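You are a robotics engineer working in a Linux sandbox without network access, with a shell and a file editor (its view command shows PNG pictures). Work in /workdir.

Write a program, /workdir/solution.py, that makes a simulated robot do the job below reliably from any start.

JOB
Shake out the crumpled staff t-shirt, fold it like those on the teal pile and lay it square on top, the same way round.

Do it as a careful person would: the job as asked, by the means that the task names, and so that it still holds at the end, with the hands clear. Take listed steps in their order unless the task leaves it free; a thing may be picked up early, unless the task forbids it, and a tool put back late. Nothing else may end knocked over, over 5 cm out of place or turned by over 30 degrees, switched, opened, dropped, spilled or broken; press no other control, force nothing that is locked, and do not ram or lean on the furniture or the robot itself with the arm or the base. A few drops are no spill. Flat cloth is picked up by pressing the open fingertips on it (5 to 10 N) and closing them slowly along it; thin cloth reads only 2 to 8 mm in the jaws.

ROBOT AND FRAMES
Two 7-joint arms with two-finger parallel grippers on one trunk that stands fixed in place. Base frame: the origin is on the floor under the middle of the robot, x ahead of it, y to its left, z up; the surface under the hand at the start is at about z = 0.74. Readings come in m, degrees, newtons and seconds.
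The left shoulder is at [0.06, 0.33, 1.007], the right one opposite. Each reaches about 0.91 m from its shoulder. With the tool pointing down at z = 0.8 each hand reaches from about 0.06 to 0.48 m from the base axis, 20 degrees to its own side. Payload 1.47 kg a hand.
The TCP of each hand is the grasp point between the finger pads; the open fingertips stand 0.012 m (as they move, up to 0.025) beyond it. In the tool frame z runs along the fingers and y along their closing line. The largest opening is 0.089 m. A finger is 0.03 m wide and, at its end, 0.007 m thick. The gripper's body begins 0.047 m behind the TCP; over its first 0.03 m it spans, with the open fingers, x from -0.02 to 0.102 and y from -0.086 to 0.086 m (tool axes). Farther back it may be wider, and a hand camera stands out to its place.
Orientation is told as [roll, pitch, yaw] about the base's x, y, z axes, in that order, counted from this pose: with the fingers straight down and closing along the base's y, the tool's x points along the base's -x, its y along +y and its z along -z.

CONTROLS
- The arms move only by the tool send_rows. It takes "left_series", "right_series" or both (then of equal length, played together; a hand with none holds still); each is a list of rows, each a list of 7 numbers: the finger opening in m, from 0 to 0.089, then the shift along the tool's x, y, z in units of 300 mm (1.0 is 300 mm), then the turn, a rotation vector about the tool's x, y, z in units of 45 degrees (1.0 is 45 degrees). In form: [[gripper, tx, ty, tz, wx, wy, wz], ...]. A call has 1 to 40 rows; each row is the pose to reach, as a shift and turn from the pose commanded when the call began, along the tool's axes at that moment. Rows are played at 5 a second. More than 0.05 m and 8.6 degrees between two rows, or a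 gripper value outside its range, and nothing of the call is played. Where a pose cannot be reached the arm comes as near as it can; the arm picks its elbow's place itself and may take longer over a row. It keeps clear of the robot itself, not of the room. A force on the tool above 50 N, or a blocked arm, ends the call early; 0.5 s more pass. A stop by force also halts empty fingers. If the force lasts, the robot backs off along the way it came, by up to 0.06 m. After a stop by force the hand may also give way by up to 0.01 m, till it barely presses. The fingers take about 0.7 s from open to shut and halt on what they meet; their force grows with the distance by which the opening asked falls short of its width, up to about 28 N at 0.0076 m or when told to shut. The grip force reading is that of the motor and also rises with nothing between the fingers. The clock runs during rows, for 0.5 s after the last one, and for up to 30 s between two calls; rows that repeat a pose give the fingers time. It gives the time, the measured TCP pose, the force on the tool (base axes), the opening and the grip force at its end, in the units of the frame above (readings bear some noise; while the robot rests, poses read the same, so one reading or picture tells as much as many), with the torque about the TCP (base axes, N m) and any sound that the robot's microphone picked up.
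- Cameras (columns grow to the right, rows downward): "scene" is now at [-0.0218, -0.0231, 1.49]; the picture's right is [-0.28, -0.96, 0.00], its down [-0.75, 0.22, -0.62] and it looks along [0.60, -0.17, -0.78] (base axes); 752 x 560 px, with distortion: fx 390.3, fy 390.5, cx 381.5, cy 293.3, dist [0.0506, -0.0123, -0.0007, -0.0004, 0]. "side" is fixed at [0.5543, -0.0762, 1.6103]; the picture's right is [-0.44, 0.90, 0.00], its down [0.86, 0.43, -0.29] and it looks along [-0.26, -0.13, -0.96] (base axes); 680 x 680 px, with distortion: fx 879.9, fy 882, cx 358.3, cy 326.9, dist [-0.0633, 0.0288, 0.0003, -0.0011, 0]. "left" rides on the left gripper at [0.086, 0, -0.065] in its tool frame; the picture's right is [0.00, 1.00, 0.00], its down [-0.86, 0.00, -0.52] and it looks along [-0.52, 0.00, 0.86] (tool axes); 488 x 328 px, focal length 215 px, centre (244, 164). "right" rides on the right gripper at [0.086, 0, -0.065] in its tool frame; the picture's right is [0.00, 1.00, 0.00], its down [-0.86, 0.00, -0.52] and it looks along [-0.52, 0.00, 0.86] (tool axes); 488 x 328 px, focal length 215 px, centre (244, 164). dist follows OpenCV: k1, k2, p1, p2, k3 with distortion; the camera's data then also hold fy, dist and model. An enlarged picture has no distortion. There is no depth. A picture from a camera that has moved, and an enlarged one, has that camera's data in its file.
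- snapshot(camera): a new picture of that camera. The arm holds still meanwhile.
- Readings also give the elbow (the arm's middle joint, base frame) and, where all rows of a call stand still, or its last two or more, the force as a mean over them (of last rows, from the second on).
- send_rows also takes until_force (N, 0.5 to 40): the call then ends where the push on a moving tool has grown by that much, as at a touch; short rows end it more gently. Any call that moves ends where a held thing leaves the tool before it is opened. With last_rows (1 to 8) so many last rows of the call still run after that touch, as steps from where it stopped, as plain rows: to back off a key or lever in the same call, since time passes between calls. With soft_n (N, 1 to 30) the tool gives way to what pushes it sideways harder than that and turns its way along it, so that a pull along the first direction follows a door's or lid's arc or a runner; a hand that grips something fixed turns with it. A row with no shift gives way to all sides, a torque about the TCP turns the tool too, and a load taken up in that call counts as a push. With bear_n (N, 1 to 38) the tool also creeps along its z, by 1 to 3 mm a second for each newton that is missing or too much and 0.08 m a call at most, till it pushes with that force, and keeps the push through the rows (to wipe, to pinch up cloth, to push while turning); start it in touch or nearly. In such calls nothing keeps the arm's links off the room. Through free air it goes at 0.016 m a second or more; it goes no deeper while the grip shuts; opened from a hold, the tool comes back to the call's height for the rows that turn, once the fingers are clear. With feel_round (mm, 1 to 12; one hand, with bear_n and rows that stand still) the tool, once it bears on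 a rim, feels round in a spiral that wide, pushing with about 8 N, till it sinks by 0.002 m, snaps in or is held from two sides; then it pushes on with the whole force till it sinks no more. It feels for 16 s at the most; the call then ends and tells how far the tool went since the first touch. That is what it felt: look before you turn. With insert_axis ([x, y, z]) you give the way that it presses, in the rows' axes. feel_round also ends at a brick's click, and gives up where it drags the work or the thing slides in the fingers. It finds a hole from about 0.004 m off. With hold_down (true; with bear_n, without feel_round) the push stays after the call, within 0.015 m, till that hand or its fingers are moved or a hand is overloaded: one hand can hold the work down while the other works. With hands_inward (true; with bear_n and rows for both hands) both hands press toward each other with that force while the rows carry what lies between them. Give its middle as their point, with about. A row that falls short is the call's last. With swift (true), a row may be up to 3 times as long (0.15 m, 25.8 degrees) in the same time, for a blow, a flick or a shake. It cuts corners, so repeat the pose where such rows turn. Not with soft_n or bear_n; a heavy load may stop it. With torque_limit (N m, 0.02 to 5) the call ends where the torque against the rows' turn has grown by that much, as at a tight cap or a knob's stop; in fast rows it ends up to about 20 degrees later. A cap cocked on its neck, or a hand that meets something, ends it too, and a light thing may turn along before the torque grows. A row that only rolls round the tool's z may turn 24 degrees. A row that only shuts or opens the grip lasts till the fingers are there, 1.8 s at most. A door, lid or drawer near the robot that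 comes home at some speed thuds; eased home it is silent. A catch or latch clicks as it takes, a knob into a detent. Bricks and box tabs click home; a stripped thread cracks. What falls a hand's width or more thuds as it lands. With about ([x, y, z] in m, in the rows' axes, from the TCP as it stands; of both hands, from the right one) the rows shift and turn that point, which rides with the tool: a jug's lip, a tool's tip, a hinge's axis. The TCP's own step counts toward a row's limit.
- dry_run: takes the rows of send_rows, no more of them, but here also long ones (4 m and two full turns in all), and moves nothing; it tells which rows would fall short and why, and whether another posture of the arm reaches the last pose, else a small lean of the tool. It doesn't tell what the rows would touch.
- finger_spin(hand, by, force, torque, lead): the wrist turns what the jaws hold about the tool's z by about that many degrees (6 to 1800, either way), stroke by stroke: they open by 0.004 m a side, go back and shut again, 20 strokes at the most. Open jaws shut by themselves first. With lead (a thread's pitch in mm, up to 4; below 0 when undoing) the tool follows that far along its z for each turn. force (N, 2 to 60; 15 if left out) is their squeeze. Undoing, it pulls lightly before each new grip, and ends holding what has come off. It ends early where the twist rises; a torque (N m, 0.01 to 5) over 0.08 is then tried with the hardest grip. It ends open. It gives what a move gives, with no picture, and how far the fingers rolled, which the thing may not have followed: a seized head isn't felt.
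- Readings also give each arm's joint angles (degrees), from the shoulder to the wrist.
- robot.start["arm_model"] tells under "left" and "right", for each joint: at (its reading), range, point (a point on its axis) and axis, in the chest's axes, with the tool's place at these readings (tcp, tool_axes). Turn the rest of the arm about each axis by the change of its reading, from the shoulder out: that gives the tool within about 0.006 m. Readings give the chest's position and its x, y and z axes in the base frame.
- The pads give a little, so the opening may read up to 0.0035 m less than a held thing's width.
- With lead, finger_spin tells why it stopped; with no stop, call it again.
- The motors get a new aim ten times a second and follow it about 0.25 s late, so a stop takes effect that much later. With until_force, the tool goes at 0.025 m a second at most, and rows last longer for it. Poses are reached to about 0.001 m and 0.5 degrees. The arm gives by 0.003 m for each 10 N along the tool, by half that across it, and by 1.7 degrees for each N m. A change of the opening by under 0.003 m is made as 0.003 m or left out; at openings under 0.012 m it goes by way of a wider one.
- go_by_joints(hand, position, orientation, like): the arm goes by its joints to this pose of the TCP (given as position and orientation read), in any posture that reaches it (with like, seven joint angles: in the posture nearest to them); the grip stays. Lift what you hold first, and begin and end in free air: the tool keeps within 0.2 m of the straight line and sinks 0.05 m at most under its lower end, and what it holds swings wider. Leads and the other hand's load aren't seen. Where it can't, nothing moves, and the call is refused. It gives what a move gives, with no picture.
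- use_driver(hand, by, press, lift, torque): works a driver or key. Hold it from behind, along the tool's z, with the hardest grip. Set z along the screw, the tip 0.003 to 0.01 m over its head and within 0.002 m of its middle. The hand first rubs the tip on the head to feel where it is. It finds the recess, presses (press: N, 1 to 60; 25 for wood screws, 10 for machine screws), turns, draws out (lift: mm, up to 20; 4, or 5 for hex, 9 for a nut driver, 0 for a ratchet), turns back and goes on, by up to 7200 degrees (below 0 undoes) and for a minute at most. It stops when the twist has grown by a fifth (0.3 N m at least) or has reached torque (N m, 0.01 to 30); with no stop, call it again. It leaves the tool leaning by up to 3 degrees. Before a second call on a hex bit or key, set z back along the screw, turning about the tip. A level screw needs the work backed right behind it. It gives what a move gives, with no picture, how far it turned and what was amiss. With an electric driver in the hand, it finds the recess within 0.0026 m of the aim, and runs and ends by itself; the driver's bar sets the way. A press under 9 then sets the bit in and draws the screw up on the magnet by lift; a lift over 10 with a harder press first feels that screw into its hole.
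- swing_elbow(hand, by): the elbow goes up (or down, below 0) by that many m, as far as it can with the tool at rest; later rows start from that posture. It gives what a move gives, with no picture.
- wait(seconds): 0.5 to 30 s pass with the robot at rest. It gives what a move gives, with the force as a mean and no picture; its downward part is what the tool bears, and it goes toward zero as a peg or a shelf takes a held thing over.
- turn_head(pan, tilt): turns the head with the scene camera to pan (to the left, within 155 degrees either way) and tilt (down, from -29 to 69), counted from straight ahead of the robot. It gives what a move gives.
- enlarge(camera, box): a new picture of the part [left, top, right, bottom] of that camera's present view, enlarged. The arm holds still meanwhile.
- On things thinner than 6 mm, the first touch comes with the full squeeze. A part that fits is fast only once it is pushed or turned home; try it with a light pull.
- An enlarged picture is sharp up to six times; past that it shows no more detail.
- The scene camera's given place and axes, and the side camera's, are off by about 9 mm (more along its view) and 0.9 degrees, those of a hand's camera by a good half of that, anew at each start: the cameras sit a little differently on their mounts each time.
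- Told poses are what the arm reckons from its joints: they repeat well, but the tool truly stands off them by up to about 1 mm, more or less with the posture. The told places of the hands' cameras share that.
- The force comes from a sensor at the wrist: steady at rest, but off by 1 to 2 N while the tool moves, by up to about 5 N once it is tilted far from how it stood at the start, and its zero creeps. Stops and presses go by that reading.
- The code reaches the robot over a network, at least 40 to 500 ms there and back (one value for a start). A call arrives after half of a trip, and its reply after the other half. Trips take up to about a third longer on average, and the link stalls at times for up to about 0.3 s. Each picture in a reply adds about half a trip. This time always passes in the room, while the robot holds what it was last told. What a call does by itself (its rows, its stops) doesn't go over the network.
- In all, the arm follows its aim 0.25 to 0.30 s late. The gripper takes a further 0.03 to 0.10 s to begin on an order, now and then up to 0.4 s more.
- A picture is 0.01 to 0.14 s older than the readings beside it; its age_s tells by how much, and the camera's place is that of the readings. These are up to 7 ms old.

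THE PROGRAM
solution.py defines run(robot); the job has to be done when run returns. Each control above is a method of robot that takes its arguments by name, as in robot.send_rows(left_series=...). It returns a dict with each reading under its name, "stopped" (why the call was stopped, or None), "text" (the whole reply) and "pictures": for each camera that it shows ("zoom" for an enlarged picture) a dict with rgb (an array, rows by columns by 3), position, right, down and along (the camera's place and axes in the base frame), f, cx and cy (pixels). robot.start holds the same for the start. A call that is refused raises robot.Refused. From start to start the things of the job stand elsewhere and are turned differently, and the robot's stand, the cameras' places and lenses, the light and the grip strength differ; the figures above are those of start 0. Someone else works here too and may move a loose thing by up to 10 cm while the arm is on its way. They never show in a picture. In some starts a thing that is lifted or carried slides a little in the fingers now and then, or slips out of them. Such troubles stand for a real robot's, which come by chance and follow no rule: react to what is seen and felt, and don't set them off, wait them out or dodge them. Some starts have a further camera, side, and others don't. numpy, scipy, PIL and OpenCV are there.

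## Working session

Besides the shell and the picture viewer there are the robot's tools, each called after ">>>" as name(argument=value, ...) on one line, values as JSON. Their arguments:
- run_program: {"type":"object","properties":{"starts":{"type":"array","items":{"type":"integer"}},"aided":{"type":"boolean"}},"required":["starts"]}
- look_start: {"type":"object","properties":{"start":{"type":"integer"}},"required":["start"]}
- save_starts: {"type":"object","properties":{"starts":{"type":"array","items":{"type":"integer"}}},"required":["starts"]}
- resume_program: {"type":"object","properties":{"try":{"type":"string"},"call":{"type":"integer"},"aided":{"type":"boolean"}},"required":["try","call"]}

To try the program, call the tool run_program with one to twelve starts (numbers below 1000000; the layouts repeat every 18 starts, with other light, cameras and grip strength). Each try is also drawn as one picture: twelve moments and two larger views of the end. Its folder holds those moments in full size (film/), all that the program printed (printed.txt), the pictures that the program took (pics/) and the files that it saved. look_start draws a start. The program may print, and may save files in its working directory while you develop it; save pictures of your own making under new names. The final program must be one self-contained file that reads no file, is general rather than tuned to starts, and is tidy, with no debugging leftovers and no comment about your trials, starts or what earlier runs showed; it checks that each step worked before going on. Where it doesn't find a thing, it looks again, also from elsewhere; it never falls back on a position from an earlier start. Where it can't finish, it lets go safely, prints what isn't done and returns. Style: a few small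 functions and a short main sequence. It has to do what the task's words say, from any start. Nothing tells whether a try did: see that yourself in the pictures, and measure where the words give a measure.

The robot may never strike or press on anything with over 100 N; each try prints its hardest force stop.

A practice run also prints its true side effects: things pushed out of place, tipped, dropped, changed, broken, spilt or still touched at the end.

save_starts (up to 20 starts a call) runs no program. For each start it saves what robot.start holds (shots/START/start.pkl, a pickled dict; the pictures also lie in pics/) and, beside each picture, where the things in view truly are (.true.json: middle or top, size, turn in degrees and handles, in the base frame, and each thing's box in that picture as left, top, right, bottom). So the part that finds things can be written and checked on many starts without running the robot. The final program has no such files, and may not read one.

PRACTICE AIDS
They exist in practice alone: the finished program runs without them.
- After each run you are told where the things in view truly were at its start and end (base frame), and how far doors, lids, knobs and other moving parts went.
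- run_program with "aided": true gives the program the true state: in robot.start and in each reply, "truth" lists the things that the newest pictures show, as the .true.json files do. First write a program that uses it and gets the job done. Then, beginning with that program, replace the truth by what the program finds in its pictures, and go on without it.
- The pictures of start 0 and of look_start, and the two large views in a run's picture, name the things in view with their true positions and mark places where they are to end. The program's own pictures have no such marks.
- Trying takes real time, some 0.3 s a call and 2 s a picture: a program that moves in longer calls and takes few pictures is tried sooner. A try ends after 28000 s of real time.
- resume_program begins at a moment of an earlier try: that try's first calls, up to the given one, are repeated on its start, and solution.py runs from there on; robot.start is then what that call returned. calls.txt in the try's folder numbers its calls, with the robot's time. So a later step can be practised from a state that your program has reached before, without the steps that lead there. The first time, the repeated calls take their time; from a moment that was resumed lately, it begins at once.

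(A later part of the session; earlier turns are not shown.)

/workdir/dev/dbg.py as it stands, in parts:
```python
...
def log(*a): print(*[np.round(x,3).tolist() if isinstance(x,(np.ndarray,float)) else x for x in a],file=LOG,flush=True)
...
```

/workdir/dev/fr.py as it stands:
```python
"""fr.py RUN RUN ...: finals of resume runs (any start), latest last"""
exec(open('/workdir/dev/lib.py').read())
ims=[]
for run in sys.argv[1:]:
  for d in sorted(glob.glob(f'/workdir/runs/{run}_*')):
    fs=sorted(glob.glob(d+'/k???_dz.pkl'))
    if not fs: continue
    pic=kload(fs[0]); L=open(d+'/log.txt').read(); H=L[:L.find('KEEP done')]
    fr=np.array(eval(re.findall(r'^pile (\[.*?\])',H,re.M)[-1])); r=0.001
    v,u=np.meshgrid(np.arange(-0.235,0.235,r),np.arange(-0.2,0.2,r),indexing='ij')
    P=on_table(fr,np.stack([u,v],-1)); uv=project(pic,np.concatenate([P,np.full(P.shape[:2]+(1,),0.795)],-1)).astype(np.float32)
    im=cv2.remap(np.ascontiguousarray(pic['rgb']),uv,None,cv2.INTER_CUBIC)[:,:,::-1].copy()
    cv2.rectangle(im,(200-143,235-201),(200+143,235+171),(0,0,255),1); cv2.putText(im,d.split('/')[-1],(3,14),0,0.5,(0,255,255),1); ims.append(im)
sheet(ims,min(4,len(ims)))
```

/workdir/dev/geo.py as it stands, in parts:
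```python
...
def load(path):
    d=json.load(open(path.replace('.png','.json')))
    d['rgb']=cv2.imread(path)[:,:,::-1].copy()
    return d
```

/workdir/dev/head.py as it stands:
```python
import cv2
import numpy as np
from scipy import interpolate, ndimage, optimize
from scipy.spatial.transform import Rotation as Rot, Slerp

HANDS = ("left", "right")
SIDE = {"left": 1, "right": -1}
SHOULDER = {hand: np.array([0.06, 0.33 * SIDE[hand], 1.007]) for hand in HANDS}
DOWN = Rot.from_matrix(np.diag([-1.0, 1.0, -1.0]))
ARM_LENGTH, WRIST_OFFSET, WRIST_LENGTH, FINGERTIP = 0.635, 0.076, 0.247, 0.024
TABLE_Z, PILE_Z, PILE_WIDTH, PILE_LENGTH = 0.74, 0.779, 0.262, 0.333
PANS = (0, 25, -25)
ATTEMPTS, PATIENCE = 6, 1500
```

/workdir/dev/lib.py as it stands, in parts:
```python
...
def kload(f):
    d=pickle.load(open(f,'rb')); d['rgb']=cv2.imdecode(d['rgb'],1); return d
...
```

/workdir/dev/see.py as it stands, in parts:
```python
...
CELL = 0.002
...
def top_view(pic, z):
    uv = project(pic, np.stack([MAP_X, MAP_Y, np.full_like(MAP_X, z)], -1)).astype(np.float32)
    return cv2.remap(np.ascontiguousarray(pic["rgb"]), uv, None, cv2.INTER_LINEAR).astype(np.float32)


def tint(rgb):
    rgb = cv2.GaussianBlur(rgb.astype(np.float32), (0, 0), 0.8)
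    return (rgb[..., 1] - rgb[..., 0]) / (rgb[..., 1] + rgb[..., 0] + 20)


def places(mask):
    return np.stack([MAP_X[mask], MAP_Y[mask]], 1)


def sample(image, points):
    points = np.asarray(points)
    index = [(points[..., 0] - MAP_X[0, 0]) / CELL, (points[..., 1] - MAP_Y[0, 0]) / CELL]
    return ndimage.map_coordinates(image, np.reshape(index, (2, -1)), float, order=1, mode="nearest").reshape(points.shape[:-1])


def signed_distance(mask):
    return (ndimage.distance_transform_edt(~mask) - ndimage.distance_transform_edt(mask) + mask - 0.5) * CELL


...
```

View /workdir/dev/m.png

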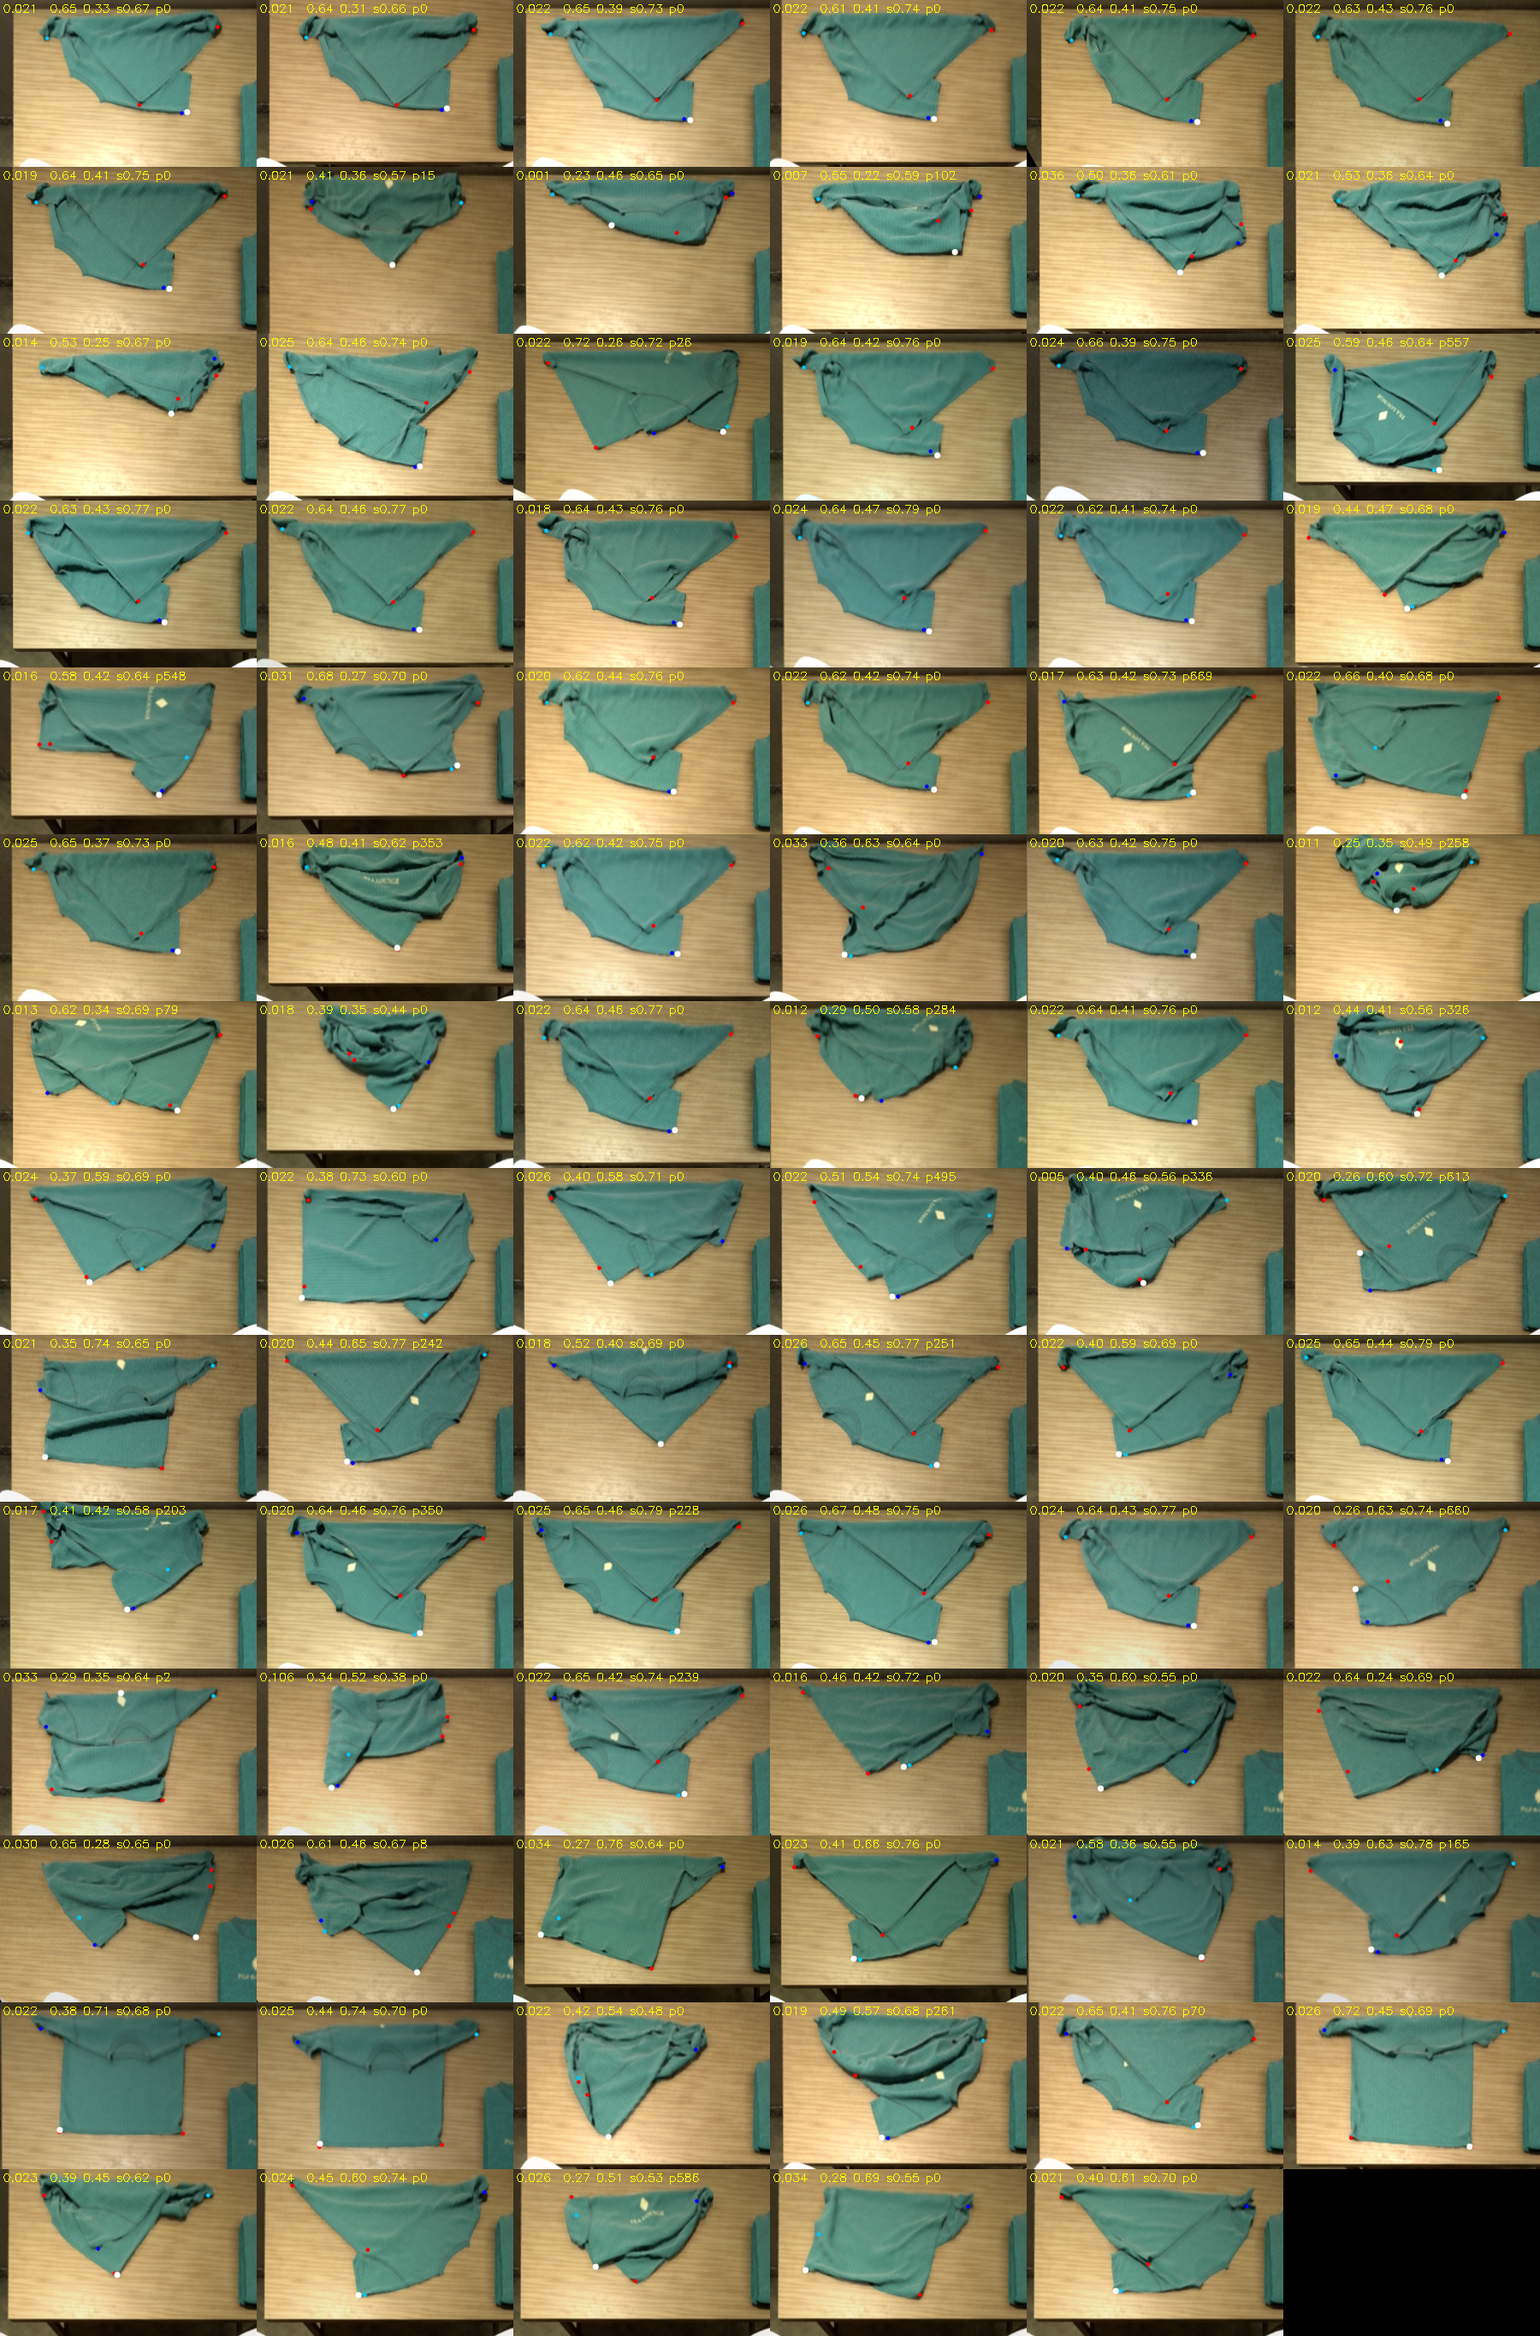

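```bash
cd /workdir; for s in 172 163; do grep "^scene" runs/022_start$s/log.txt; grep -n -B1 -i "force" runs/022_start$s/log.txt | grep -v "as was asked" | cut -c1-260 | head -24; done; grep -h "rose\|above 50\|blocked" runs/022_start172/calls.txt | head -3; head -c 1500 runs/022_start172/calls.txt
```

```text
scene [0.412, -0.324, 179.888] [0, 0] 0.199 0.899 0.7
1:10 {'skew': 0.05, 'shake': 1, 'mid': 0.369, 'u': 0.146, 'end': 0.119, 'dv': 0.012, 'd': 0.265, 'turn': -0.265, 'force': [None, None, None, None, None, None, None, None, None, 'forced']}
--
44-26 send_rows 67.3 r67 | l [0.421, 0.485, 1.339] F[0.0, -0.7, -0.3] o0.0059 | r [0.423, -0.082, 1.335] F[-0.2, 0.3, -0.6] o0.0049  J [-48, -17, 15, 37, -12, -2]
--
63-37 go_by_joints 97.8 r2 | l [0.868, 0.561, 0.873] F[-0.2, 0.0, 0.4] o0.0504 | r [0.842, -0.126, 0.874] F[0.0, -0.4, 0.4] o0.0383  J [-22, 59, 12, 14, 52, 0]
64:38 send_rows 98.9 r1 | l [0.867, 0.561, 0.844] F[-0.1, -0.1, -0.4] o0.0504 | r [0.851, -0.124, 0.876] F[0.3, -0.3, 10.3] o0.0383 stopped in row 3 (left hand): the force on the tool passed its limit at 50 N (the readings J [-22, 62, 12, 14, 53, 0]
65:missed stopped in row 3 (left hand): the force on the tool passed its limit at 50 N (the readings are from after the stop); the commanded pose is now the measured one
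--
79-45 send_rows 113.0 r3 | l [0.867, 0.56, 0.872] F[0.3, 0.0, 1.2] o0.0504 | r [0.221, -0.601, 1.079] F[-0.2, -0.4, -0.1] o0.0504  J [-22, 59, 11, -59, -31, 0]
80:46 send_rows 114.1 r1 | l [0.868, 0.56, 0.843] F[0.2, -0.2, 0.3] o0.0504 | r [0.222, -0.601, 1.079] F[0.0, -0.3, 0.3] o0.0504 stopped in row 3 (left hand): the force on the tool passed its limit at 50 N (the readings J [-21, 62, 11, -59, -31, 0]
81:missed stopped in row 3 (left hand): the force on the tool passed its limit at 50 N (the readings are from after the stop); the commanded pose is now the measured one
--
88-50 send_rows 124.0 r4 | l [0.861, 0.553, 0.87] F[0.1, -0.1, 0.2] o0.0504 | r [0.222, -0.601, 1.079] F[-0.1, -0.1, 0.4] o0.0504  J [-21, 58, 11, -59, -31, 0]
89:51 send_rows 125.1 r1 | l [0.864, 0.553, 0.842] F[-0.1, 0.0, 0.4] o0.0504 | r [0.222, -0.601, 1.079] F[-0.2, -0.3, 0.3] o0.0504 stopped in row 3 (left hand): the force on the tool passed its limit at 50 N (the readings J [-21, 62, 10, -59, -31, 0]
90:missed stopped in row 3 (left hand): the force on the tool passed its limit at 50 N (the readings are from after the stop); the commanded pose is now the measured one
--
111-66 send_rows 175.9 r63 | l [0.422, 0.511, 1.338] F[0.1, -0.6, -0.4] o0.004 | r [0.42, -0.109, 1.337] F[-0.2, 0.2, -0.5] o0.0043  J [-16, -15, -6, 33, -14, 0]
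--
287-188 send_rows 527.1 r56 | l [0.421, 0.43, 1.339] F[0.6, -0.6, -0.2] o0.0065 | r [0.42, -0.029, 1.335] F[-0.4, -0.1, -0.3] o0.0049  J [20, -19, -21, 46, -10, -4]
--
322-211 send_rows 597.6 r45 | l [0.422, 0.536, 1.34] F[0.5, -1.5, -0.4] o0.0023 | r [0.42, -0.138, 1.335] F[-0.3, 0.3, -1.1] o0.0043  J [22, -18, -32, 27, -15, 0]
--
347-227 send_rows 646.1 r52 | l [0.424, 0.497, 1.336] F[0.3, -1.6, -0.3] o0.004 | r [0.423, -0.094, 1.335] F[-0.7, 0.0, -0.5] o0.0043  J [-23, -15, 0, 25, -12, 5]
--
scene [0.408, -0.424, 179.888] [0, 0] 0.196 0.892 0.605
1:1 {'skew': 0.05, 'shake': 0, 'mid': 0.369, 'u': 0.146, 'end': 0.119, 'dv': 0.012, 'd': 0.265, 'turn': -0.265, 'force': [None, None, None, None, None, None, None, None, None, 'forced']}
--
50-26 send_rows 70.7 r64 | l [0.421, 0.441, 1.34] F[-0.3, -0.5, -0.6] o0.0064 | r [0.419, -0.147, 1.336] F[0.4, 0.5, -0.2] o0.004  J [-22, -16, 3, 25, -15, 0]
--
129-flaw [-0.003, -0.008] -2.395 [-0.146, 0.14, -0.192, 0.173]
130:SETBACK forced
--
204-122 send_rows 355.9 r60 | l [0.419, 0.354, 1.338] F[-0.2, -0.2, -0.9] o0.0048 | r [0.418, -0.065, 1.335] F[0.0, 0.3, -0.2] o0.004  J [18, -19, -12, 46, -13, -6]
--
227-KEEP take
228:133 send_rows 388.5 r5 | l [0.859, 0.462, 0.878] F[-0.4, 0.3, 0.5] o0.0508 | r [0.218, -0.599, 1.078] F[-0.1, 0.0, 0.3] o0.0504 stopped in row 16 (left hand): the force on the tool passed its limit at 50 N (the reading J [-19, 54, 17, -59, -31, 0]
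229:missed stopped in row 16 (left hand): the force on the tool passed its limit at 50 N (the readings are from after the stop); the commanded pose is now the measured one
--
237-KEEP take
238:137 send_rows 398.6 r4 | l [0.859, 0.456, 0.87] F[-3.9, 0.1, 0.0] o0.0508 | r [0.218, -0.599, 1.078] F[-0.1, -0.1, -0.1] o0.0504 stopped in row 16 (left hand): the force on the tool passed its limit at 50 N (the reading J [-19, 54, 17, -59, -31, 0]
239:missed stopped in row 16 (left hand): the force on the tool passed its limit at 50 N (the readings are from after the stop); the commanded pose is now the measured one
--
247-KEEP take
248:141 send_rows 408.8 r4 | l [0.857, 0.446, 0.868] F[-0.8, 0.1, -0.7] o0.0508 | r [0.218, -0.599, 1.078] F[0.2, 0.2, 0.0] o0.0504 stopped in row 15 (left hand): the force on the tool passed its limit at 50 N (the reading J [-18, 54, 16, -59, -31, 0]
249:missed stopped in row 15 (left hand): the force on the tool passed its limit at 50 N (the readings are from after the stop); the commanded pose is now the measured one
--
265-KEEP take
266:147 send_rows 420.7 r4 | l [0.859, 0.461, 0.879] F[-0.2, 0.2, 0.5] o0.0508 | r [0.218, -0.599, 1.078] F[0.3, 0.3, 0.2] o0.0604 stopped in row 16 (left hand): the force on the tool passed its limit at 50 N (the reading J [-18, 53, 14, -59, -31, 0]
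267:missed stopped in row 16 (left hand): the force on the tool passed its limit at 50 N (the readings are from after the stop); the commanded pose is now the measured one
1 3.3 s go_by_joints
2 6.7 s go_by_joints
3 7.9 s turn_head
4 8.0 s snapshot
5 10.3 s send_rows
6 10.4 s enlarge
7 10.6 s enlarge
8 13.4 s send_rows
9 13.5 s enlarge
10 13.6 s enlarge
11 18.2 s send_rows
12 18.3 s snapshot
13 18.7 s snapshot
14 22.4 s send_rows
15 24.4 s go_by_joints
16 25.6 s send_rows
17 33.5 s send_rows
18 38.7 s send_rows
19 40.8 s send_rows
20 45.6 s send_rows
21 45.7 s snapshot
22 50.8 s send_rows
23 53.6 s go_by_joints
24 54.9 s send_rows
25 62.4 s send_rows
26 67.3 s send_rows
27 70.5 s send_rows
28 73.0 s send_rows
29 75.3 s send_rows
30 79.8 s send_rows
31 82.1 s send_rows
32 87.2 s send_rows
33 89.1 s go_by_joints
34 89.2 s snapshot
35 90.1 s snapshot
36 95.5 s send_rows
37 97.8 s go_by_joints
38 98.9 s send_rows
39 100.4 s send_rows
40 101.3 s send_rows
41 107.0 s send_rows
42 108.7 s go_by_joints
43 108.8 s snapshot
44 109.1 s snapshot
45 113.0 s send_rows
46 114.1 s send_rows
47 115.2 s send_rows
48 119.2 s send_rows
49 119.3 s snapshot
50 124.0 s send_rows
51 125.1 s send_rows
52 127.0 s send_rows
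53 131.1 s send_rows
54 131.2 s snapshot
55 135.1 s send_rows
56 136.9 s send_rows
57 144.6 s send_rows
58 150.9 s send_rows
59 153.0 s send_rows
60 158.7 s send_rows
61 158.8 s snapshot
62 163.7 s send_rows
63 166.4 s go_by_joints
64 167.7 s send_rows
65 171.0 s send_rows
66 175.9 s send_rows
67 178.3 s send_rows
68 180.8 s send_rows
69 183.1 s send_rows
70 187.6 s send_rows
71 189.0 s send_rows
72 194.7 s send_rows
73 196.9 s go_by_joints
74 199.7 s
```

```bash
cd /workdir; grep -l "50 N\|over 50\|above" runs/01[4-9]_*/log.txt runs/02*/log.txt; for f in runs/01[6-8]_*/log.txt runs/022*/log.txt; do echo $f $(grep -c "missed" $f) $(grep "SETBACK" $f | cut -c9-60 | tr '\n' ';'); done
```

```text
runs/017_start134/log.txt
runs/017_start137/log.txt
runs/022_start162/log.txt
runs/022_start163/log.txt
runs/022_start172/log.txt
runs/016_start109/log.txt 0
runs/016_start110/log.txt 0 the right hand holds no cloth;
runs/016_start111/log.txt 0
runs/016_start112/log.txt 0
runs/016_start113/log.txt 0
runs/016_start114/log.txt 1
runs/016_start116/log.txt 0
runs/016_start117/log.txt 0
runs/016_start119/log.txt 0
runs/016_start120/log.txt 0
runs/016_start121/log.txt 0
runs/016_start124/log.txt 0
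runs/017_start127/log.txt 0
runs/017_start128/log.txt 0
runs/017_start129/log.txt 0
runs/017_start130/log.txt 0 the doubled shirt does not show its front;
runs/017_start131/log.txt 0
runs/017_start132/log.txt 0
runs/017_start134/log.txt 5 the left hand holds no cloth;the fingers get no hold on the shirt;'SETBACK',e); keep('exc',g.look()); ch=e.choosers or;
runs/017_start135/log.txt 0 the shirt does not lie square on the pile;
runs/017_start137/log.txt 0 stopped in row 6 (right hand): the force on the tool;
runs/017_start138/log.txt 0 the shirt sticks out over the pile;
runs/017_start139/log.txt 0
runs/017_start142/log.txt 1 the shirt's front does not show on the pile;
runs/018_start144/log.txt 0 the shirt does not lie square on the pile;
runs/018_start148/log.txt 0
runs/018_start150/log.txt 0
runs/018_start151/log.txt 0
runs/018_start152/log.txt 0 the shirt does not lie square on the pile;
runs/018_start153/log.txt 0 the shirt sticks out over the pile;the left hand holds no cloth;
runs/018_start154/log.txt 0 the shirt sticks out over the pile;the left hand holds no cloth;
runs/018_start155/log.txt 0
runs/018_start158/log.txt 0
runs/018_start159/log.txt 0
runs/018_start160/log.txt 0
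runs/018_start161/log.txt 0
runs/022_start162/log.txt 2 the shirt does not lie square on the pile;
runs/022_start163/log.txt 15 forced;the fingers get no hold on the shirt;the fingers get no hold on the shirt;the fingers get no hold on the shirt;the fingers get no hold on the shirt;the fingers get no hold on the shirt;
runs/022_start164/log.txt 0 forced;the left hand holds no cloth;
runs/022_start165/log.txt 0 forced;
runs/022_start166/log.txt 0 forced;the left hand holds no cloth;
runs/022_start167/log.txt 0 the shirt does not lie square on the pile;
runs/022_start168/log.txt 0 forced;the right hand holds no cloth;the left hand holds no cloth;
runs/022_start170/log.txt 0 the shirt does not lie square on the pile;
runs/022_start172/log.txt 3 the right hand fell short;the shirt does not lie square on the pile;the right hand holds no cloth;
runs/022_start174/log.txt 0 forced;the left hand holds no cloth;the left hand holds no cloth;the left hand holds no cloth;the left hand holds no cloth;the left hand holds no cloth;
runs/022_start175/log.txt 0 forced;the doubled shirt does not show its front;
runs/022_start179/log.txt 0 the shirt does not lie square on the pile;the left hand holds no cloth;the doubled shirt does not lie flat and even;
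```

```bash
cd /workdir; python3 dev/fr.py 022; python3 - <<'E'
import glob,re
import numpy as np
G=[]
for f in glob.glob('/workdir/runs/01[6-8]_*/log.txt')+glob.glob('/workdir/runs/022*/log.txt'):
    prev={}
    for l in open(f):
        m=re.findall(r'\| ([lr]) (\[.*?\]) F(\[.*?\]) o([\d.]+)',l)
        for h,p,F,o in m:
            o=float(o)
            if prev.get(h,0)>0.03 and o<0.03 and eval(p)[2]<0.85: G.append(o)
            prev[h]=o
G=np.array(G); print(len(G)); print(np.histogram(G*1000,[0,1,1.5,2,2.5,3,4,5,6,8,10,12,15,20,30]))
E
grep -n -B3 -A2 "50 N" runs/017_start137/log.txt | cut -c1-250
```

```text
505
(array([ 18,   1,   3,   6,   7,  63, 155,  72, 165,  14,   1,   0,   0,
         0]), array([ 0. ,  1. ,  1.5,  2. ,  2.5,  3. ,  4. ,  5. ,  6. ,  8. , 10. ,
       12. , 15. , 20. , 30. ]))
107-near grip 0.003
108-62 send_rows 177.3 r20 | l [0.271, 0.114, 0.799] F[0.4, 0.1, -0.6] o0.0032 | r [0.534, 0.144, 0.79] F[0.2, 0.6, -0.1] o0.0049  J [7, -21, 42, 20, 39, 21]
109-63 send_rows 181.1 r42 | l [0.264, 0.114, 1.298] F[1.2, 0.0, -0.9] o0.0029 | r [0.535, 0.124, 1.287] F[-0.7, 0.7, -0.4] o0.0049  J [12, -33, 2, 24, 10, 12]
110:64 send_rows 183.1 r48 | l [0.262, 0.122, 1.303] F[0.4, 0.1, -0.3] o0.0029 | r [0.533, 0.128, 1.291] F[-1.2, 1.7, 0.1] o0.0049 stopped in row 6 (right hand): the force on the tool passed its limit at 50 N (the reading J [12, -33, 1, 23, 9, 13]
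111:SETBACK stopped in row 6 (right hand): the force on the tool passed its limit at 50 N (the readings are from after the stop); the commanded pose is now the measured one
112-65 snapshot 183.1 r8 | l [0.262, 0.122, 1.303] F[0.4, 0.1, -0.3] o0.0029 | r [0.533, 0.128, 1.291] F[-1.2, 1.7, 0.1] o0.0049  J [12, -33, 1, 23, 9, 13]
113-   TRUE [[0.481, 0.056, 0.982], [0.517, 0.1, 1.183], [0.455, 0.076, 1.097], [0.494, 0.193, 0.838]] [0.574, 0.121, 1.208] 0.12 1.314 C [[0.596, 0.108, 1.133], [0.571, 0.141, 1.084], [0.271, 0.194, 0.933], [0.277, 0.048, 1.241]] [0.404, 0.13, 1.118
```

View /workdir/dev/m.png

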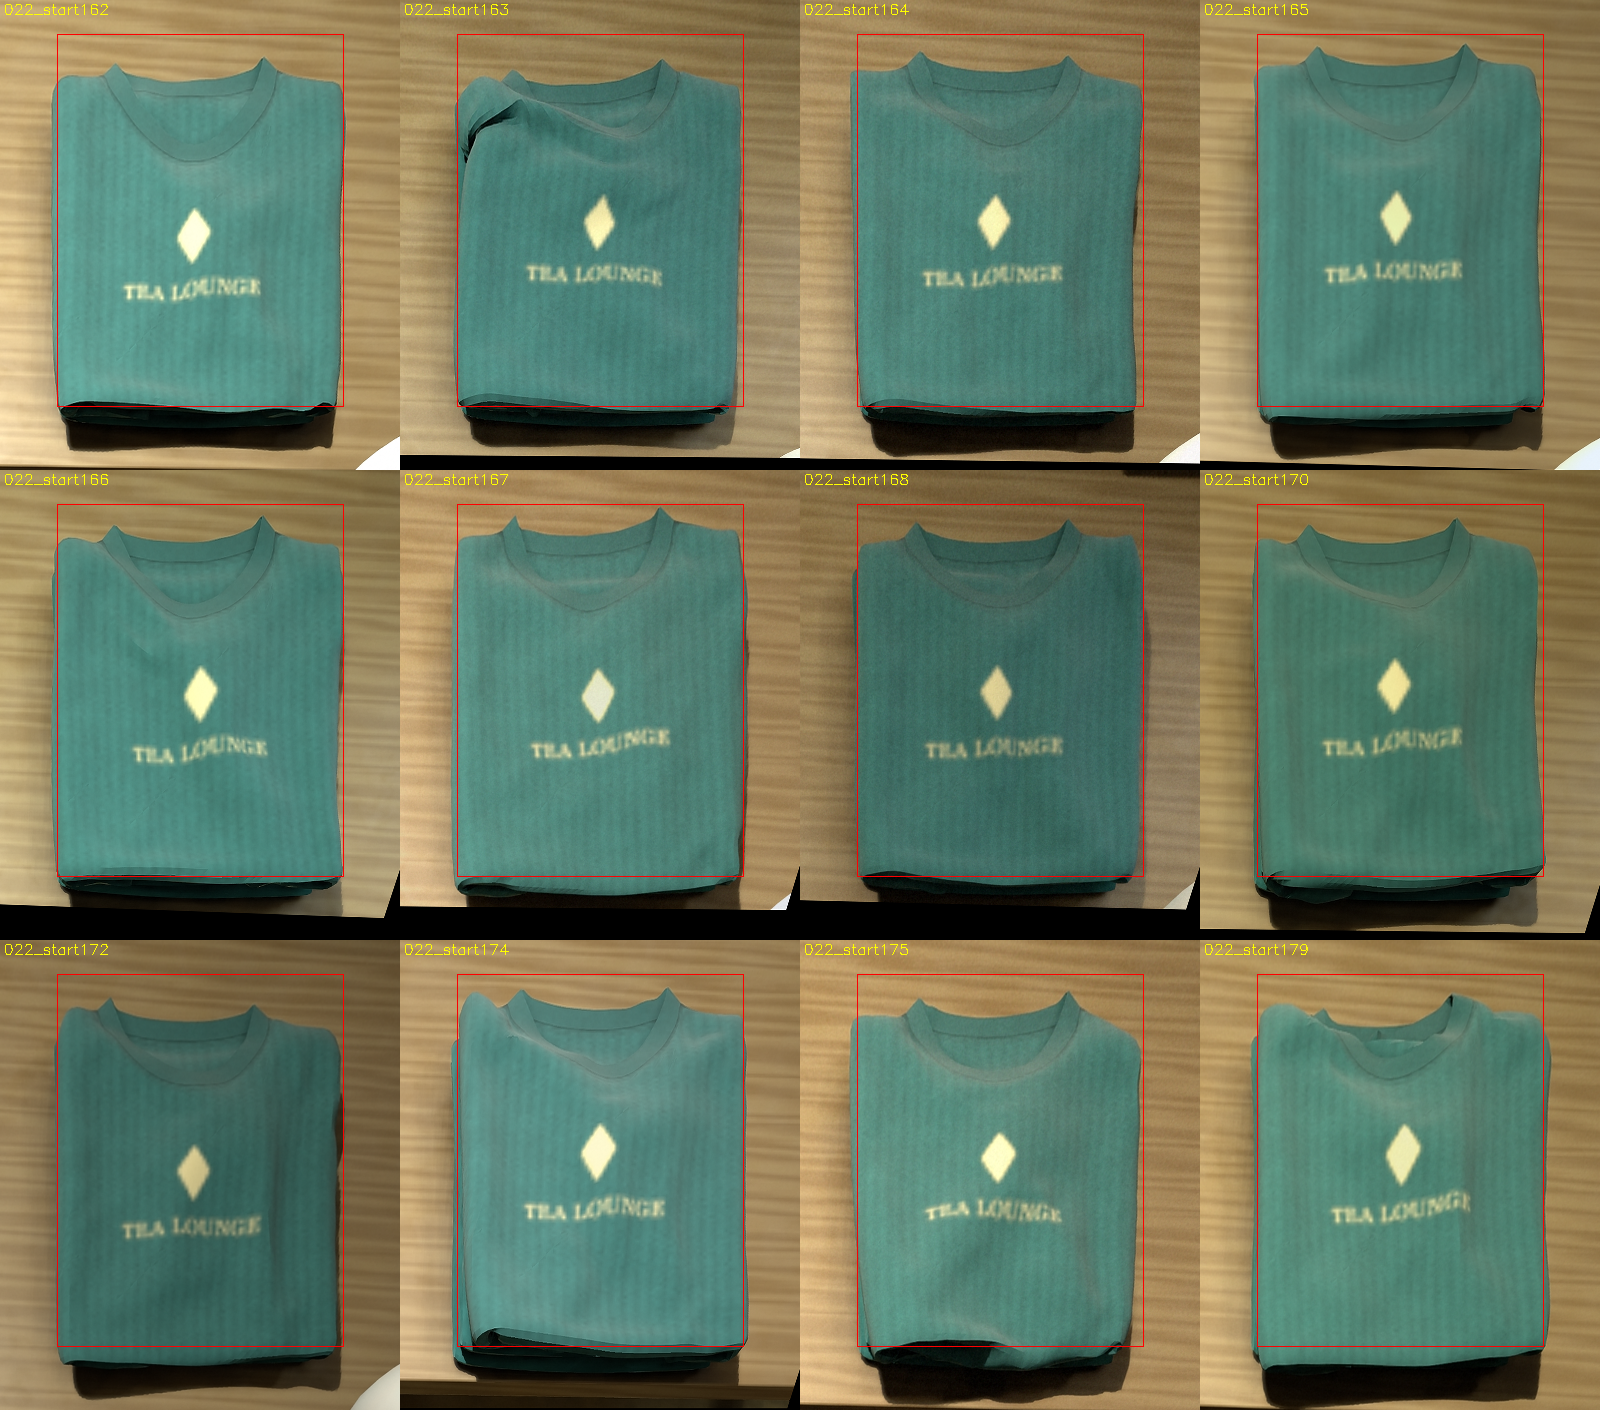

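```bash
mkdir -p /tmp/w; cat > /tmp/w/ft2.py <<'E'
exec(open('/workdir/dev/lib.py').read())
D=pickle.load(open('/tmp/w/ds.pkl','rb')); N=['h1','h2','cD','cL']
def pointed(radius, *shunned):
    def rate(mask):
        out = ndimage.distance_transform_edt(ndimage.distance_transform_edt(mask) * CELL <= radius)[mask] * CELL - radius
        return out - sum(np.linalg.norm(places(mask) - point, axis=1) < 0.22 for point in shunned)
    return rate
def name(e,p,r=0.11):
    k=np.linalg.norm(e['true']-p,axis=1); return '+'.join(N[j] for j in np.flatnonzero(k<r)) or '?'
for i,e in enumerate(D):
    held=e['held']; hs=[name(e,held[h]) for h in HANDS]
    if hs==['cL','cD']: continue
    mask=e['mask']; v=top_view(kload(e['f']),0.744)
    rate=pointed(0.07,*held.values()); r=rate(mask); tip=places(mask)[np.argmax(r)]
    keeping,changing=sorted(HANDS,key=lambda h:-np.linalg.norm(tip-held[h]))
    sd=sample(signed_distance(mask),np.linspace(tip,held[changing],20)[2:-4])
    red, green = v[..., 0] / np.median(v[..., 0][mask]), tint(v)
    pr=[(ndimage.binary_erosion(mask, iterations=n) & (green < 0.5 * np.median(green[mask])) & (red > 1.5)).sum() for n in (12,5,3)]
    print('%-12s %-16s tip %-6s out %.3f keep %-5s d %.2f %.2f span %.2f edge %.3f %.3f'%(e['name'],hs,name(e,tip,0.07),r.max(),keeping,np.linalg.norm(tip-held[keeping]),np.linalg.norm(tip-held[changing]),np.linalg.norm(held['left']-held['right']),sd.min(),sd.max()),pr)
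E
python3 /tmp/w/ft2.py | sort -k2,3 -s
```

```text
012/1:33     ['cL', 'h2']     tip cD     out 0.021 keep left  d 0.65 0.33 span 0.67 edge 0.004 0.048 [np.int64(0), np.int64(0), np.int64(0)]
015/98:77    ['cD', 'h1']     tip cL     out 0.025 keep left  d 0.59 0.46 span 0.64 edge -0.002 0.040 [np.int64(557), np.int64(557), np.int64(557)]
012/45:34    ['cL', 'h2']     tip cD     out 0.021 keep left  d 0.64 0.31 span 0.66 edge 0.002 0.037 [np.int64(0), np.int64(0), np.int64(0)]
013/59:35    ['cL', 'h2']     tip cD     out 0.022 keep left  d 0.65 0.39 span 0.73 edge 0.012 0.074 [np.int64(0), np.int64(0), np.int64(0)]
013/63:35    ['cL', 'h2']     tip cD     out 0.022 keep left  d 0.61 0.41 span 0.74 edge 0.013 0.075 [np.int64(0), np.int64(0), np.int64(0)]
013/70:34    ['cL', 'h2']     tip cD     out 0.022 keep left  d 0.64 0.41 span 0.75 edge 0.013 0.076 [np.int64(0), np.int64(0), np.int64(0)]
014/73:34    ['cL', 'h2']     tip cD     out 0.022 keep left  d 0.63 0.43 span 0.76 edge 0.014 0.084 [np.int64(0), np.int64(0), np.int64(0)]
014/75:35    ['cL', 'h2']     tip cD     out 0.019 keep left  d 0.64 0.41 span 0.75 edge 0.013 0.077 [np.int64(0), np.int64(0), np.int64(0)]
014/85:51    ['cL', 'h2']     tip ?      out 0.036 keep left  d 0.50 0.36 span 0.61 edge -0.107 0.002 [np.int64(0), np.int64(0), np.int64(0)]
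014/85:67    ['cL', 'h2']     tip ?      out 0.021 keep left  d 0.53 0.36 span 0.64 edge -0.099 -0.018 [np.int64(0), np.int64(0), np.int64(0)]
014/85:99    ['cL', 'h2']     tip cD     out 0.025 keep left  d 0.64 0.46 span 0.74 edge 0.012 0.076 [np.int64(0), np.int64(0), np.int64(0)]
015/94:35    ['cL', 'h2']     tip cD     out 0.019 keep left  d 0.64 0.42 span 0.76 edge 0.015 0.071 [np.int64(0), np.int64(0), np.int64(0)]
015/95:35    ['cL', 'h2']     tip cD     out 0.024 keep left  d 0.66 0.39 span 0.75 edge 0.010 0.064 [np.int64(0), np.int64(0), np.int64(0)]
015/99:34    ['cL', 'h2']     tip cD     out 0.022 keep left  d 0.64 0.46 span 0.77 edge 0.018 0.095 [np.int64(0), np.int64(0), np.int64(0)]
014/83:35    ['cL', 'h2+cD']  tip ?      out 0.001 keep right d 0.46 0.23 span 0.65 edge -0.000 0.020 [np.int64(0), np.int64(0), np.int64(0)]
014/85:35    ['cL', 'h2+cD']  tip ?      out 0.007 keep left  d 0.55 0.22 span 0.59 edge -0.019 -0.003 [np.int64(102), np.int64(102), np.int64(102)]
014/85:83    ['cL', 'h2+cD']  tip h1     out 0.014 keep left  d 0.53 0.25 span 0.67 edge -0.043 -0.006 [np.int64(0), np.int64(0), np.int64(0)]
014/78:64    ['h2+cD', 'cL']  tip h1     out 0.021 keep left  d 0.41 0.36 span 0.57 edge -0.029 0.011 [np.int64(15), np.int64(15), np.int64(15)]
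016/120:58   ['?', '?']       tip cD     out 0.016 keep left  d 0.58 0.42 span 0.64 edge -0.045 -0.017 [np.int64(548), np.int64(564), np.int64(575)]
016/120:81   ['cD', 'h1']     tip cL     out 0.031 keep left  d 0.68 0.27 span 0.70 edge 0.007 0.044 [np.int64(0), np.int64(0), np.int64(0)]
017/130:91   ['cD', 'h1']     tip cL     out 0.017 keep left  d 0.63 0.42 span 0.73 edge 0.026 0.057 [np.int64(669), np.int64(669), np.int64(669)]
015/98:100   ['cL', 'h2']     tip cD     out 0.022 keep left  d 0.63 0.43 span 0.77 edge 0.016 0.076 [np.int64(0), np.int64(0), np.int64(0)]
016/109:34   ['cL', 'h2']     tip cD     out 0.018 keep left  d 0.64 0.43 span 0.76 edge 0.013 0.080 [np.int64(0), np.int64(0), np.int64(0)]
016/112:35   ['cL', 'h2']     tip cD     out 0.024 keep left  d 0.64 0.47 span 0.79 edge 0.019 0.095 [np.int64(0), np.int64(0), np.int64(0)]
016/113:35   ['cL', 'h2']     tip cD     out 0.022 keep left  d 0.62 0.41 span 0.74 edge 0.017 0.067 [np.int64(0), np.int64(0), np.int64(0)]
017/129:35   ['cL', 'h2']     tip cD     out 0.020 keep left  d 0.62 0.44 span 0.76 edge 0.014 0.076 [np.int64(0), np.int64(0), np.int64(0)]
017/130:35   ['cL', 'h2']     tip cD     out 0.022 keep left  d 0.62 0.42 span 0.74 edge 0.016 0.083 [np.int64(0), np.int64(0), np.int64(0)]
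017/131:34   ['cL', 'h2']     tip cD     out 0.025 keep left  d 0.65 0.37 span 0.73 edge 0.013 0.060 [np.int64(0), np.int64(0), np.int64(0)]
017/135:35   ['cL', 'h2']     tip cD     out 0.022 keep left  d 0.62 0.42 span 0.75 edge 0.016 0.075 [np.int64(0), np.int64(0), np.int64(0)]
017/142:34   ['cL', 'h2']     tip cD     out 0.020 keep left  d 0.63 0.42 span 0.75 edge 0.013 0.074 [np.int64(0), np.int64(0), np.int64(0)]
018/153:34   ['cL', 'h2']     tip cD     out 0.022 keep left  d 0.64 0.46 span 0.77 edge 0.017 0.086 [np.int64(0), np.int64(0), np.int64(0)]
018/160:34   ['cL', 'h2']     tip cD     out 0.022 keep left  d 0.64 0.41 span 0.76 edge 0.015 0.069 [np.int64(0), np.int64(0), np.int64(0)]
022/166:35   ['cL', 'h2']     tip cD     out 0.025 keep left  d 0.65 0.44 span 0.79 edge 0.020 0.097 [np.int64(0), np.int64(0), np.int64(0)]
022/167:35   ['cL', 'h2']     tip cD     out 0.024 keep left  d 0.64 0.43 span 0.77 edge 0.015 0.073 [np.int64(0), np.int64(0), np.int64(0)]
017/134:95   ['cL', 'h2+cD']  tip h1     out 0.016 keep left  d 0.48 0.41 span 0.62 edge -0.046 0.003 [np.int64(353), np.int64(353), np.int64(353)]
016/117:73   ['h1', 'cD']     tip cL     out 0.019 keep right d 0.47 0.44 span 0.68 edge -0.014 0.020 [np.int64(0), np.int64(0), np.int64(0)]
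018/152:129  ['?', '?']       tip cL     out 0.018 keep left  d 0.39 0.35 span 0.44 edge -0.023 -0.006 [np.int64(0), np.int64(0), np.int64(7)]
022/168:238  ['?', '?']       tip ?      out 0.026 keep left  d 0.61 0.46 span 0.67 edge -0.032 -0.008 [np.int64(8), np.int64(8), np.int64(8)]
022/170:136  ['?', 'cD']      tip h1     out 0.034 keep right d 0.76 0.27 span 0.64 edge -0.007 0.001 [np.int64(0), np.int64(0), np.int64(0)]
022/175:137  ['?', 'cD']      tip ?      out 0.022 keep right d 0.54 0.42 span 0.48 edge -0.083 -0.034 [np.int64(0), np.int64(0), np.int64(0)]
022/179:224  ['?', 'cD']      tip h1     out 0.034 keep right d 0.69 0.28 span 0.55 edge -0.019 -0.004 [np.int64(0), np.int64(0), np.int64(0)]
018/144:129  ['?', 'cL']      tip ?      out 0.011 keep right d 0.35 0.25 span 0.49 edge -0.041 -0.009 [np.int64(258), np.int64(258), np.int64(258)]
022/163:131  ['?', 'cL']      tip h1     out 0.005 keep right d 0.46 0.40 span 0.56 edge -0.149 -0.032 [np.int64(336), np.int64(395), np.int64(399)]
022/175:159  ['?', 'cL']      tip cD     out 0.019 keep right d 0.57 0.49 span 0.68 edge 0.011 0.063 [np.int64(261), np.int64(261), np.int64(261)]
017/130:107  ['?', 'h1']      tip h2     out 0.022 keep left  d 0.66 0.40 span 0.68 edge 0.002 0.008 [np.int64(0), np.int64(0), np.int64(0)]
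018/144:152  ['?', 'h1']      tip h2     out 0.013 keep left  d 0.62 0.34 span 0.69 edge -0.007 -0.001 [np.int64(79), np.int64(100), np.int64(107)]
022/167:192  ['?', 'h1']      tip cD     out 0.106 keep right d 0.52 0.34 span 0.38 edge -0.030 -0.015 [np.int64(0), np.int64(0), np.int64(0)]
022/172:197  ['?', 'h1']      tip h2     out 0.021 keep left  d 0.58 0.36 span 0.55 edge -0.043 -0.009 [np.int64(0), np.int64(0), np.int64(0)]
022/168:224  ['?', 'h1+h2']   tip ?      out 0.030 keep left  d 0.65 0.28 span 0.65 edge -0.024 -0.006 [np.int64(0), np.int64(0), np.int64(0)]
022/162:146  ['cD', 'cL']     tip h1     out 0.012 keep left  d 0.44 0.41 span 0.56 edge -0.017 0.020 [np.int64(326), np.int64(326), np.int64(326)]
022/164:162  ['cD', 'cL']     tip h2     out 0.021 keep right d 0.74 0.35 span 0.65 edge -0.025 0.022 [np.int64(0), np.int64(0), np.int64(0)]
022/167:169  ['cD', 'cL']     tip ?      out 0.033 keep right d 0.35 0.29 span 0.64 edge -0.017 0.000 [np.int64(2), np.int64(2), np.int64(2)]
022/172:235  ['cD', 'cL']     tip h2     out 0.022 keep right d 0.71 0.38 span 0.68 edge 0.009 0.071 [np.int64(0), np.int64(0), np.int64(0)]
022/172:249  ['cD', 'cL']     tip h2     out 0.025 keep right d 0.74 0.44 span 0.70 edge 0.012 0.065 [np.int64(0), np.int64(0), np.int64(0)]
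022/175:197  ['cD', 'cL']     tip h1     out 0.026 keep left  d 0.72 0.45 span 0.69 edge 0.008 0.074 [np.int64(0), np.int64(0), np.int64(0)]
022/164:240  ['cD', 'h1']     tip cL     out 0.026 keep left  d 0.65 0.45 span 0.77 edge 0.015 0.081 [np.int64(251), np.int64(251), np.int64(251)]
022/166:169  ['cD', 'h1']     tip cL     out 0.020 keep left  d 0.64 0.46 span 0.76 edge 0.011 0.083 [np.int64(350), np.int64(350), np.int64(350)]
022/166:202  ['cD', 'h1']     tip cL     out 0.025 keep left  d 0.65 0.46 span 0.79 edge 0.016 0.099 [np.int64(228), np.int64(228), np.int64(228)]
022/167:215  ['cD', 'h1']     tip cL     out 0.022 keep left  d 0.65 0.42 span 0.74 edge 0.013 0.076 [np.int64(239), np.int64(239), np.int64(239)]
022/175:182  ['cD', 'h1']     tip cL     out 0.022 keep left  d 0.65 0.41 span 0.76 edge 0.015 0.085 [np.int64(70), np.int64(70), np.int64(70)]
022/164:207  ['cD', 'h1+cL']  tip h2     out 0.018 keep left  d 0.52 0.40 span 0.69 edge -0.015 -0.007 [np.int64(0), np.int64(0), np.int64(0)]
022/166:225  ['cL', 'h2']     tip cD     out 0.026 keep left  d 0.67 0.48 span 0.75 edge 0.014 0.069 [np.int64(0), np.int64(0), np.int64(0)]
022/162:169  ['h1', '?']      tip h2     out 0.024 keep right d 0.59 0.37 span 0.69 edge -0.003 -0.001 [np.int64(0), np.int64(0), np.int64(0)]
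022/162:208  ['h1', '?']      tip ?      out 0.026 keep right d 0.58 0.40 span 0.71 edge -0.003 0.005 [np.int64(0), np.int64(0), np.int64(0)]
022/168:130  ['h1', '?']      tip cL     out 0.016 keep left  d 0.46 0.42 span 0.72 edge -0.064 -0.014 [np.int64(0), np.int64(0), np.int64(0)]
022/168:191  ['h1', '?']      tip cD     out 0.022 keep left  d 0.64 0.24 span 0.69 edge -0.014 -0.004 [np.int64(0), np.int64(0), np.int64(0)]
017/137:104  ['h1', 'cD']     tip cL     out 0.033 keep right d 0.63 0.36 span 0.64 edge -0.001 0.063 [np.int64(0), np.int64(0), np.int64(0)]
022/165:130  ['h1', 'cD']     tip cL     out 0.022 keep right d 0.59 0.40 span 0.69 edge 0.010 0.059 [np.int64(0), np.int64(0), np.int64(0)]
022/170:158  ['h1', 'cD']     tip cL     out 0.023 keep right d 0.66 0.41 span 0.76 edge 0.017 0.073 [np.int64(0), np.int64(0), np.int64(0)]
022/179:153  ['h1', 'cD']     tip cL     out 0.024 keep right d 0.60 0.45 span 0.74 edge 0.019 0.085 [np.int64(0), np.int64(0), np.int64(0)]
022/179:240  ['h1', 'cD']     tip cL     out 0.021 keep right d 0.61 0.40 span 0.70 edge 0.012 0.069 [np.int64(0), np.int64(0), np.int64(0)]
022/179:201  ['h1+cL', 'cD']  tip ?      out 0.026 keep right d 0.51 0.27 span 0.53 edge -0.058 -0.007 [np.int64(586), np.int64(605), np.int64(605)]
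022/166:146  ['h1+h2', '?']   tip cD     out 0.017 keep right d 0.42 0.41 span 0.58 edge -0.064 0.051 [np.int64(203), np.int64(236), np.int64(243)]
015/106:104  ['h2', '?']      tip cL     out 0.022 keep left  d 0.72 0.26 span 0.72 edge -0.026 -0.011 [np.int64(26), np.int64(32), np.int64(34)]
018/154:127  ['h2', '?']      tip h1     out 0.012 keep right d 0.50 0.29 span 0.58 edge -0.053 -0.014 [np.int64(284), np.int64(288), np.int64(290)]
022/162:185  ['h2', '?']      tip h1     out 0.022 keep right d 0.73 0.38 span 0.60 edge -0.015 0.001 [np.int64(0), np.int64(0), np.int64(0)]
022/168:177  ['h2', '?']      tip ?      out 0.020 keep right d 0.60 0.35 span 0.55 edge -0.050 -0.014 [np.int64(0), np.int64(0), np.int64(0)]
022/162:231  ['h2', 'cL']     tip cD     out 0.022 keep right d 0.54 0.51 span 0.74 edge -0.026 0.018 [np.int64(495), np.int64(495), np.int64(495)]
022/164:139  ['h2', 'cL']     tip ?      out 0.020 keep right d 0.60 0.26 span 0.72 edge 0.026 0.037 [np.int64(613), np.int64(613), np.int64(613)]
022/164:185  ['h2', 'cL']     tip cD     out 0.020 keep right d 0.65 0.44 span 0.77 edge 0.014 0.079 [np.int64(242), np.int64(242), np.int64(242)]
022/167:147  ['h2', 'cL']     tip ?      out 0.020 keep right d 0.63 0.26 span 0.74 edge 0.017 0.044 [np.int64(660), np.int64(660), np.int64(660)]
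022/172:220  ['h2', 'cL']     tip cD     out 0.014 keep right d 0.63 0.39 span 0.78 edge 0.013 0.061 [np.int64(165), np.int64(165), np.int64(165)]
022/179:130  ['h2', 'cL']     tip h1     out 0.023 keep right d 0.45 0.39 span 0.62 edge -0.055 -0.017 [np.int64(0), np.int64(0), np.int64(0)]
```

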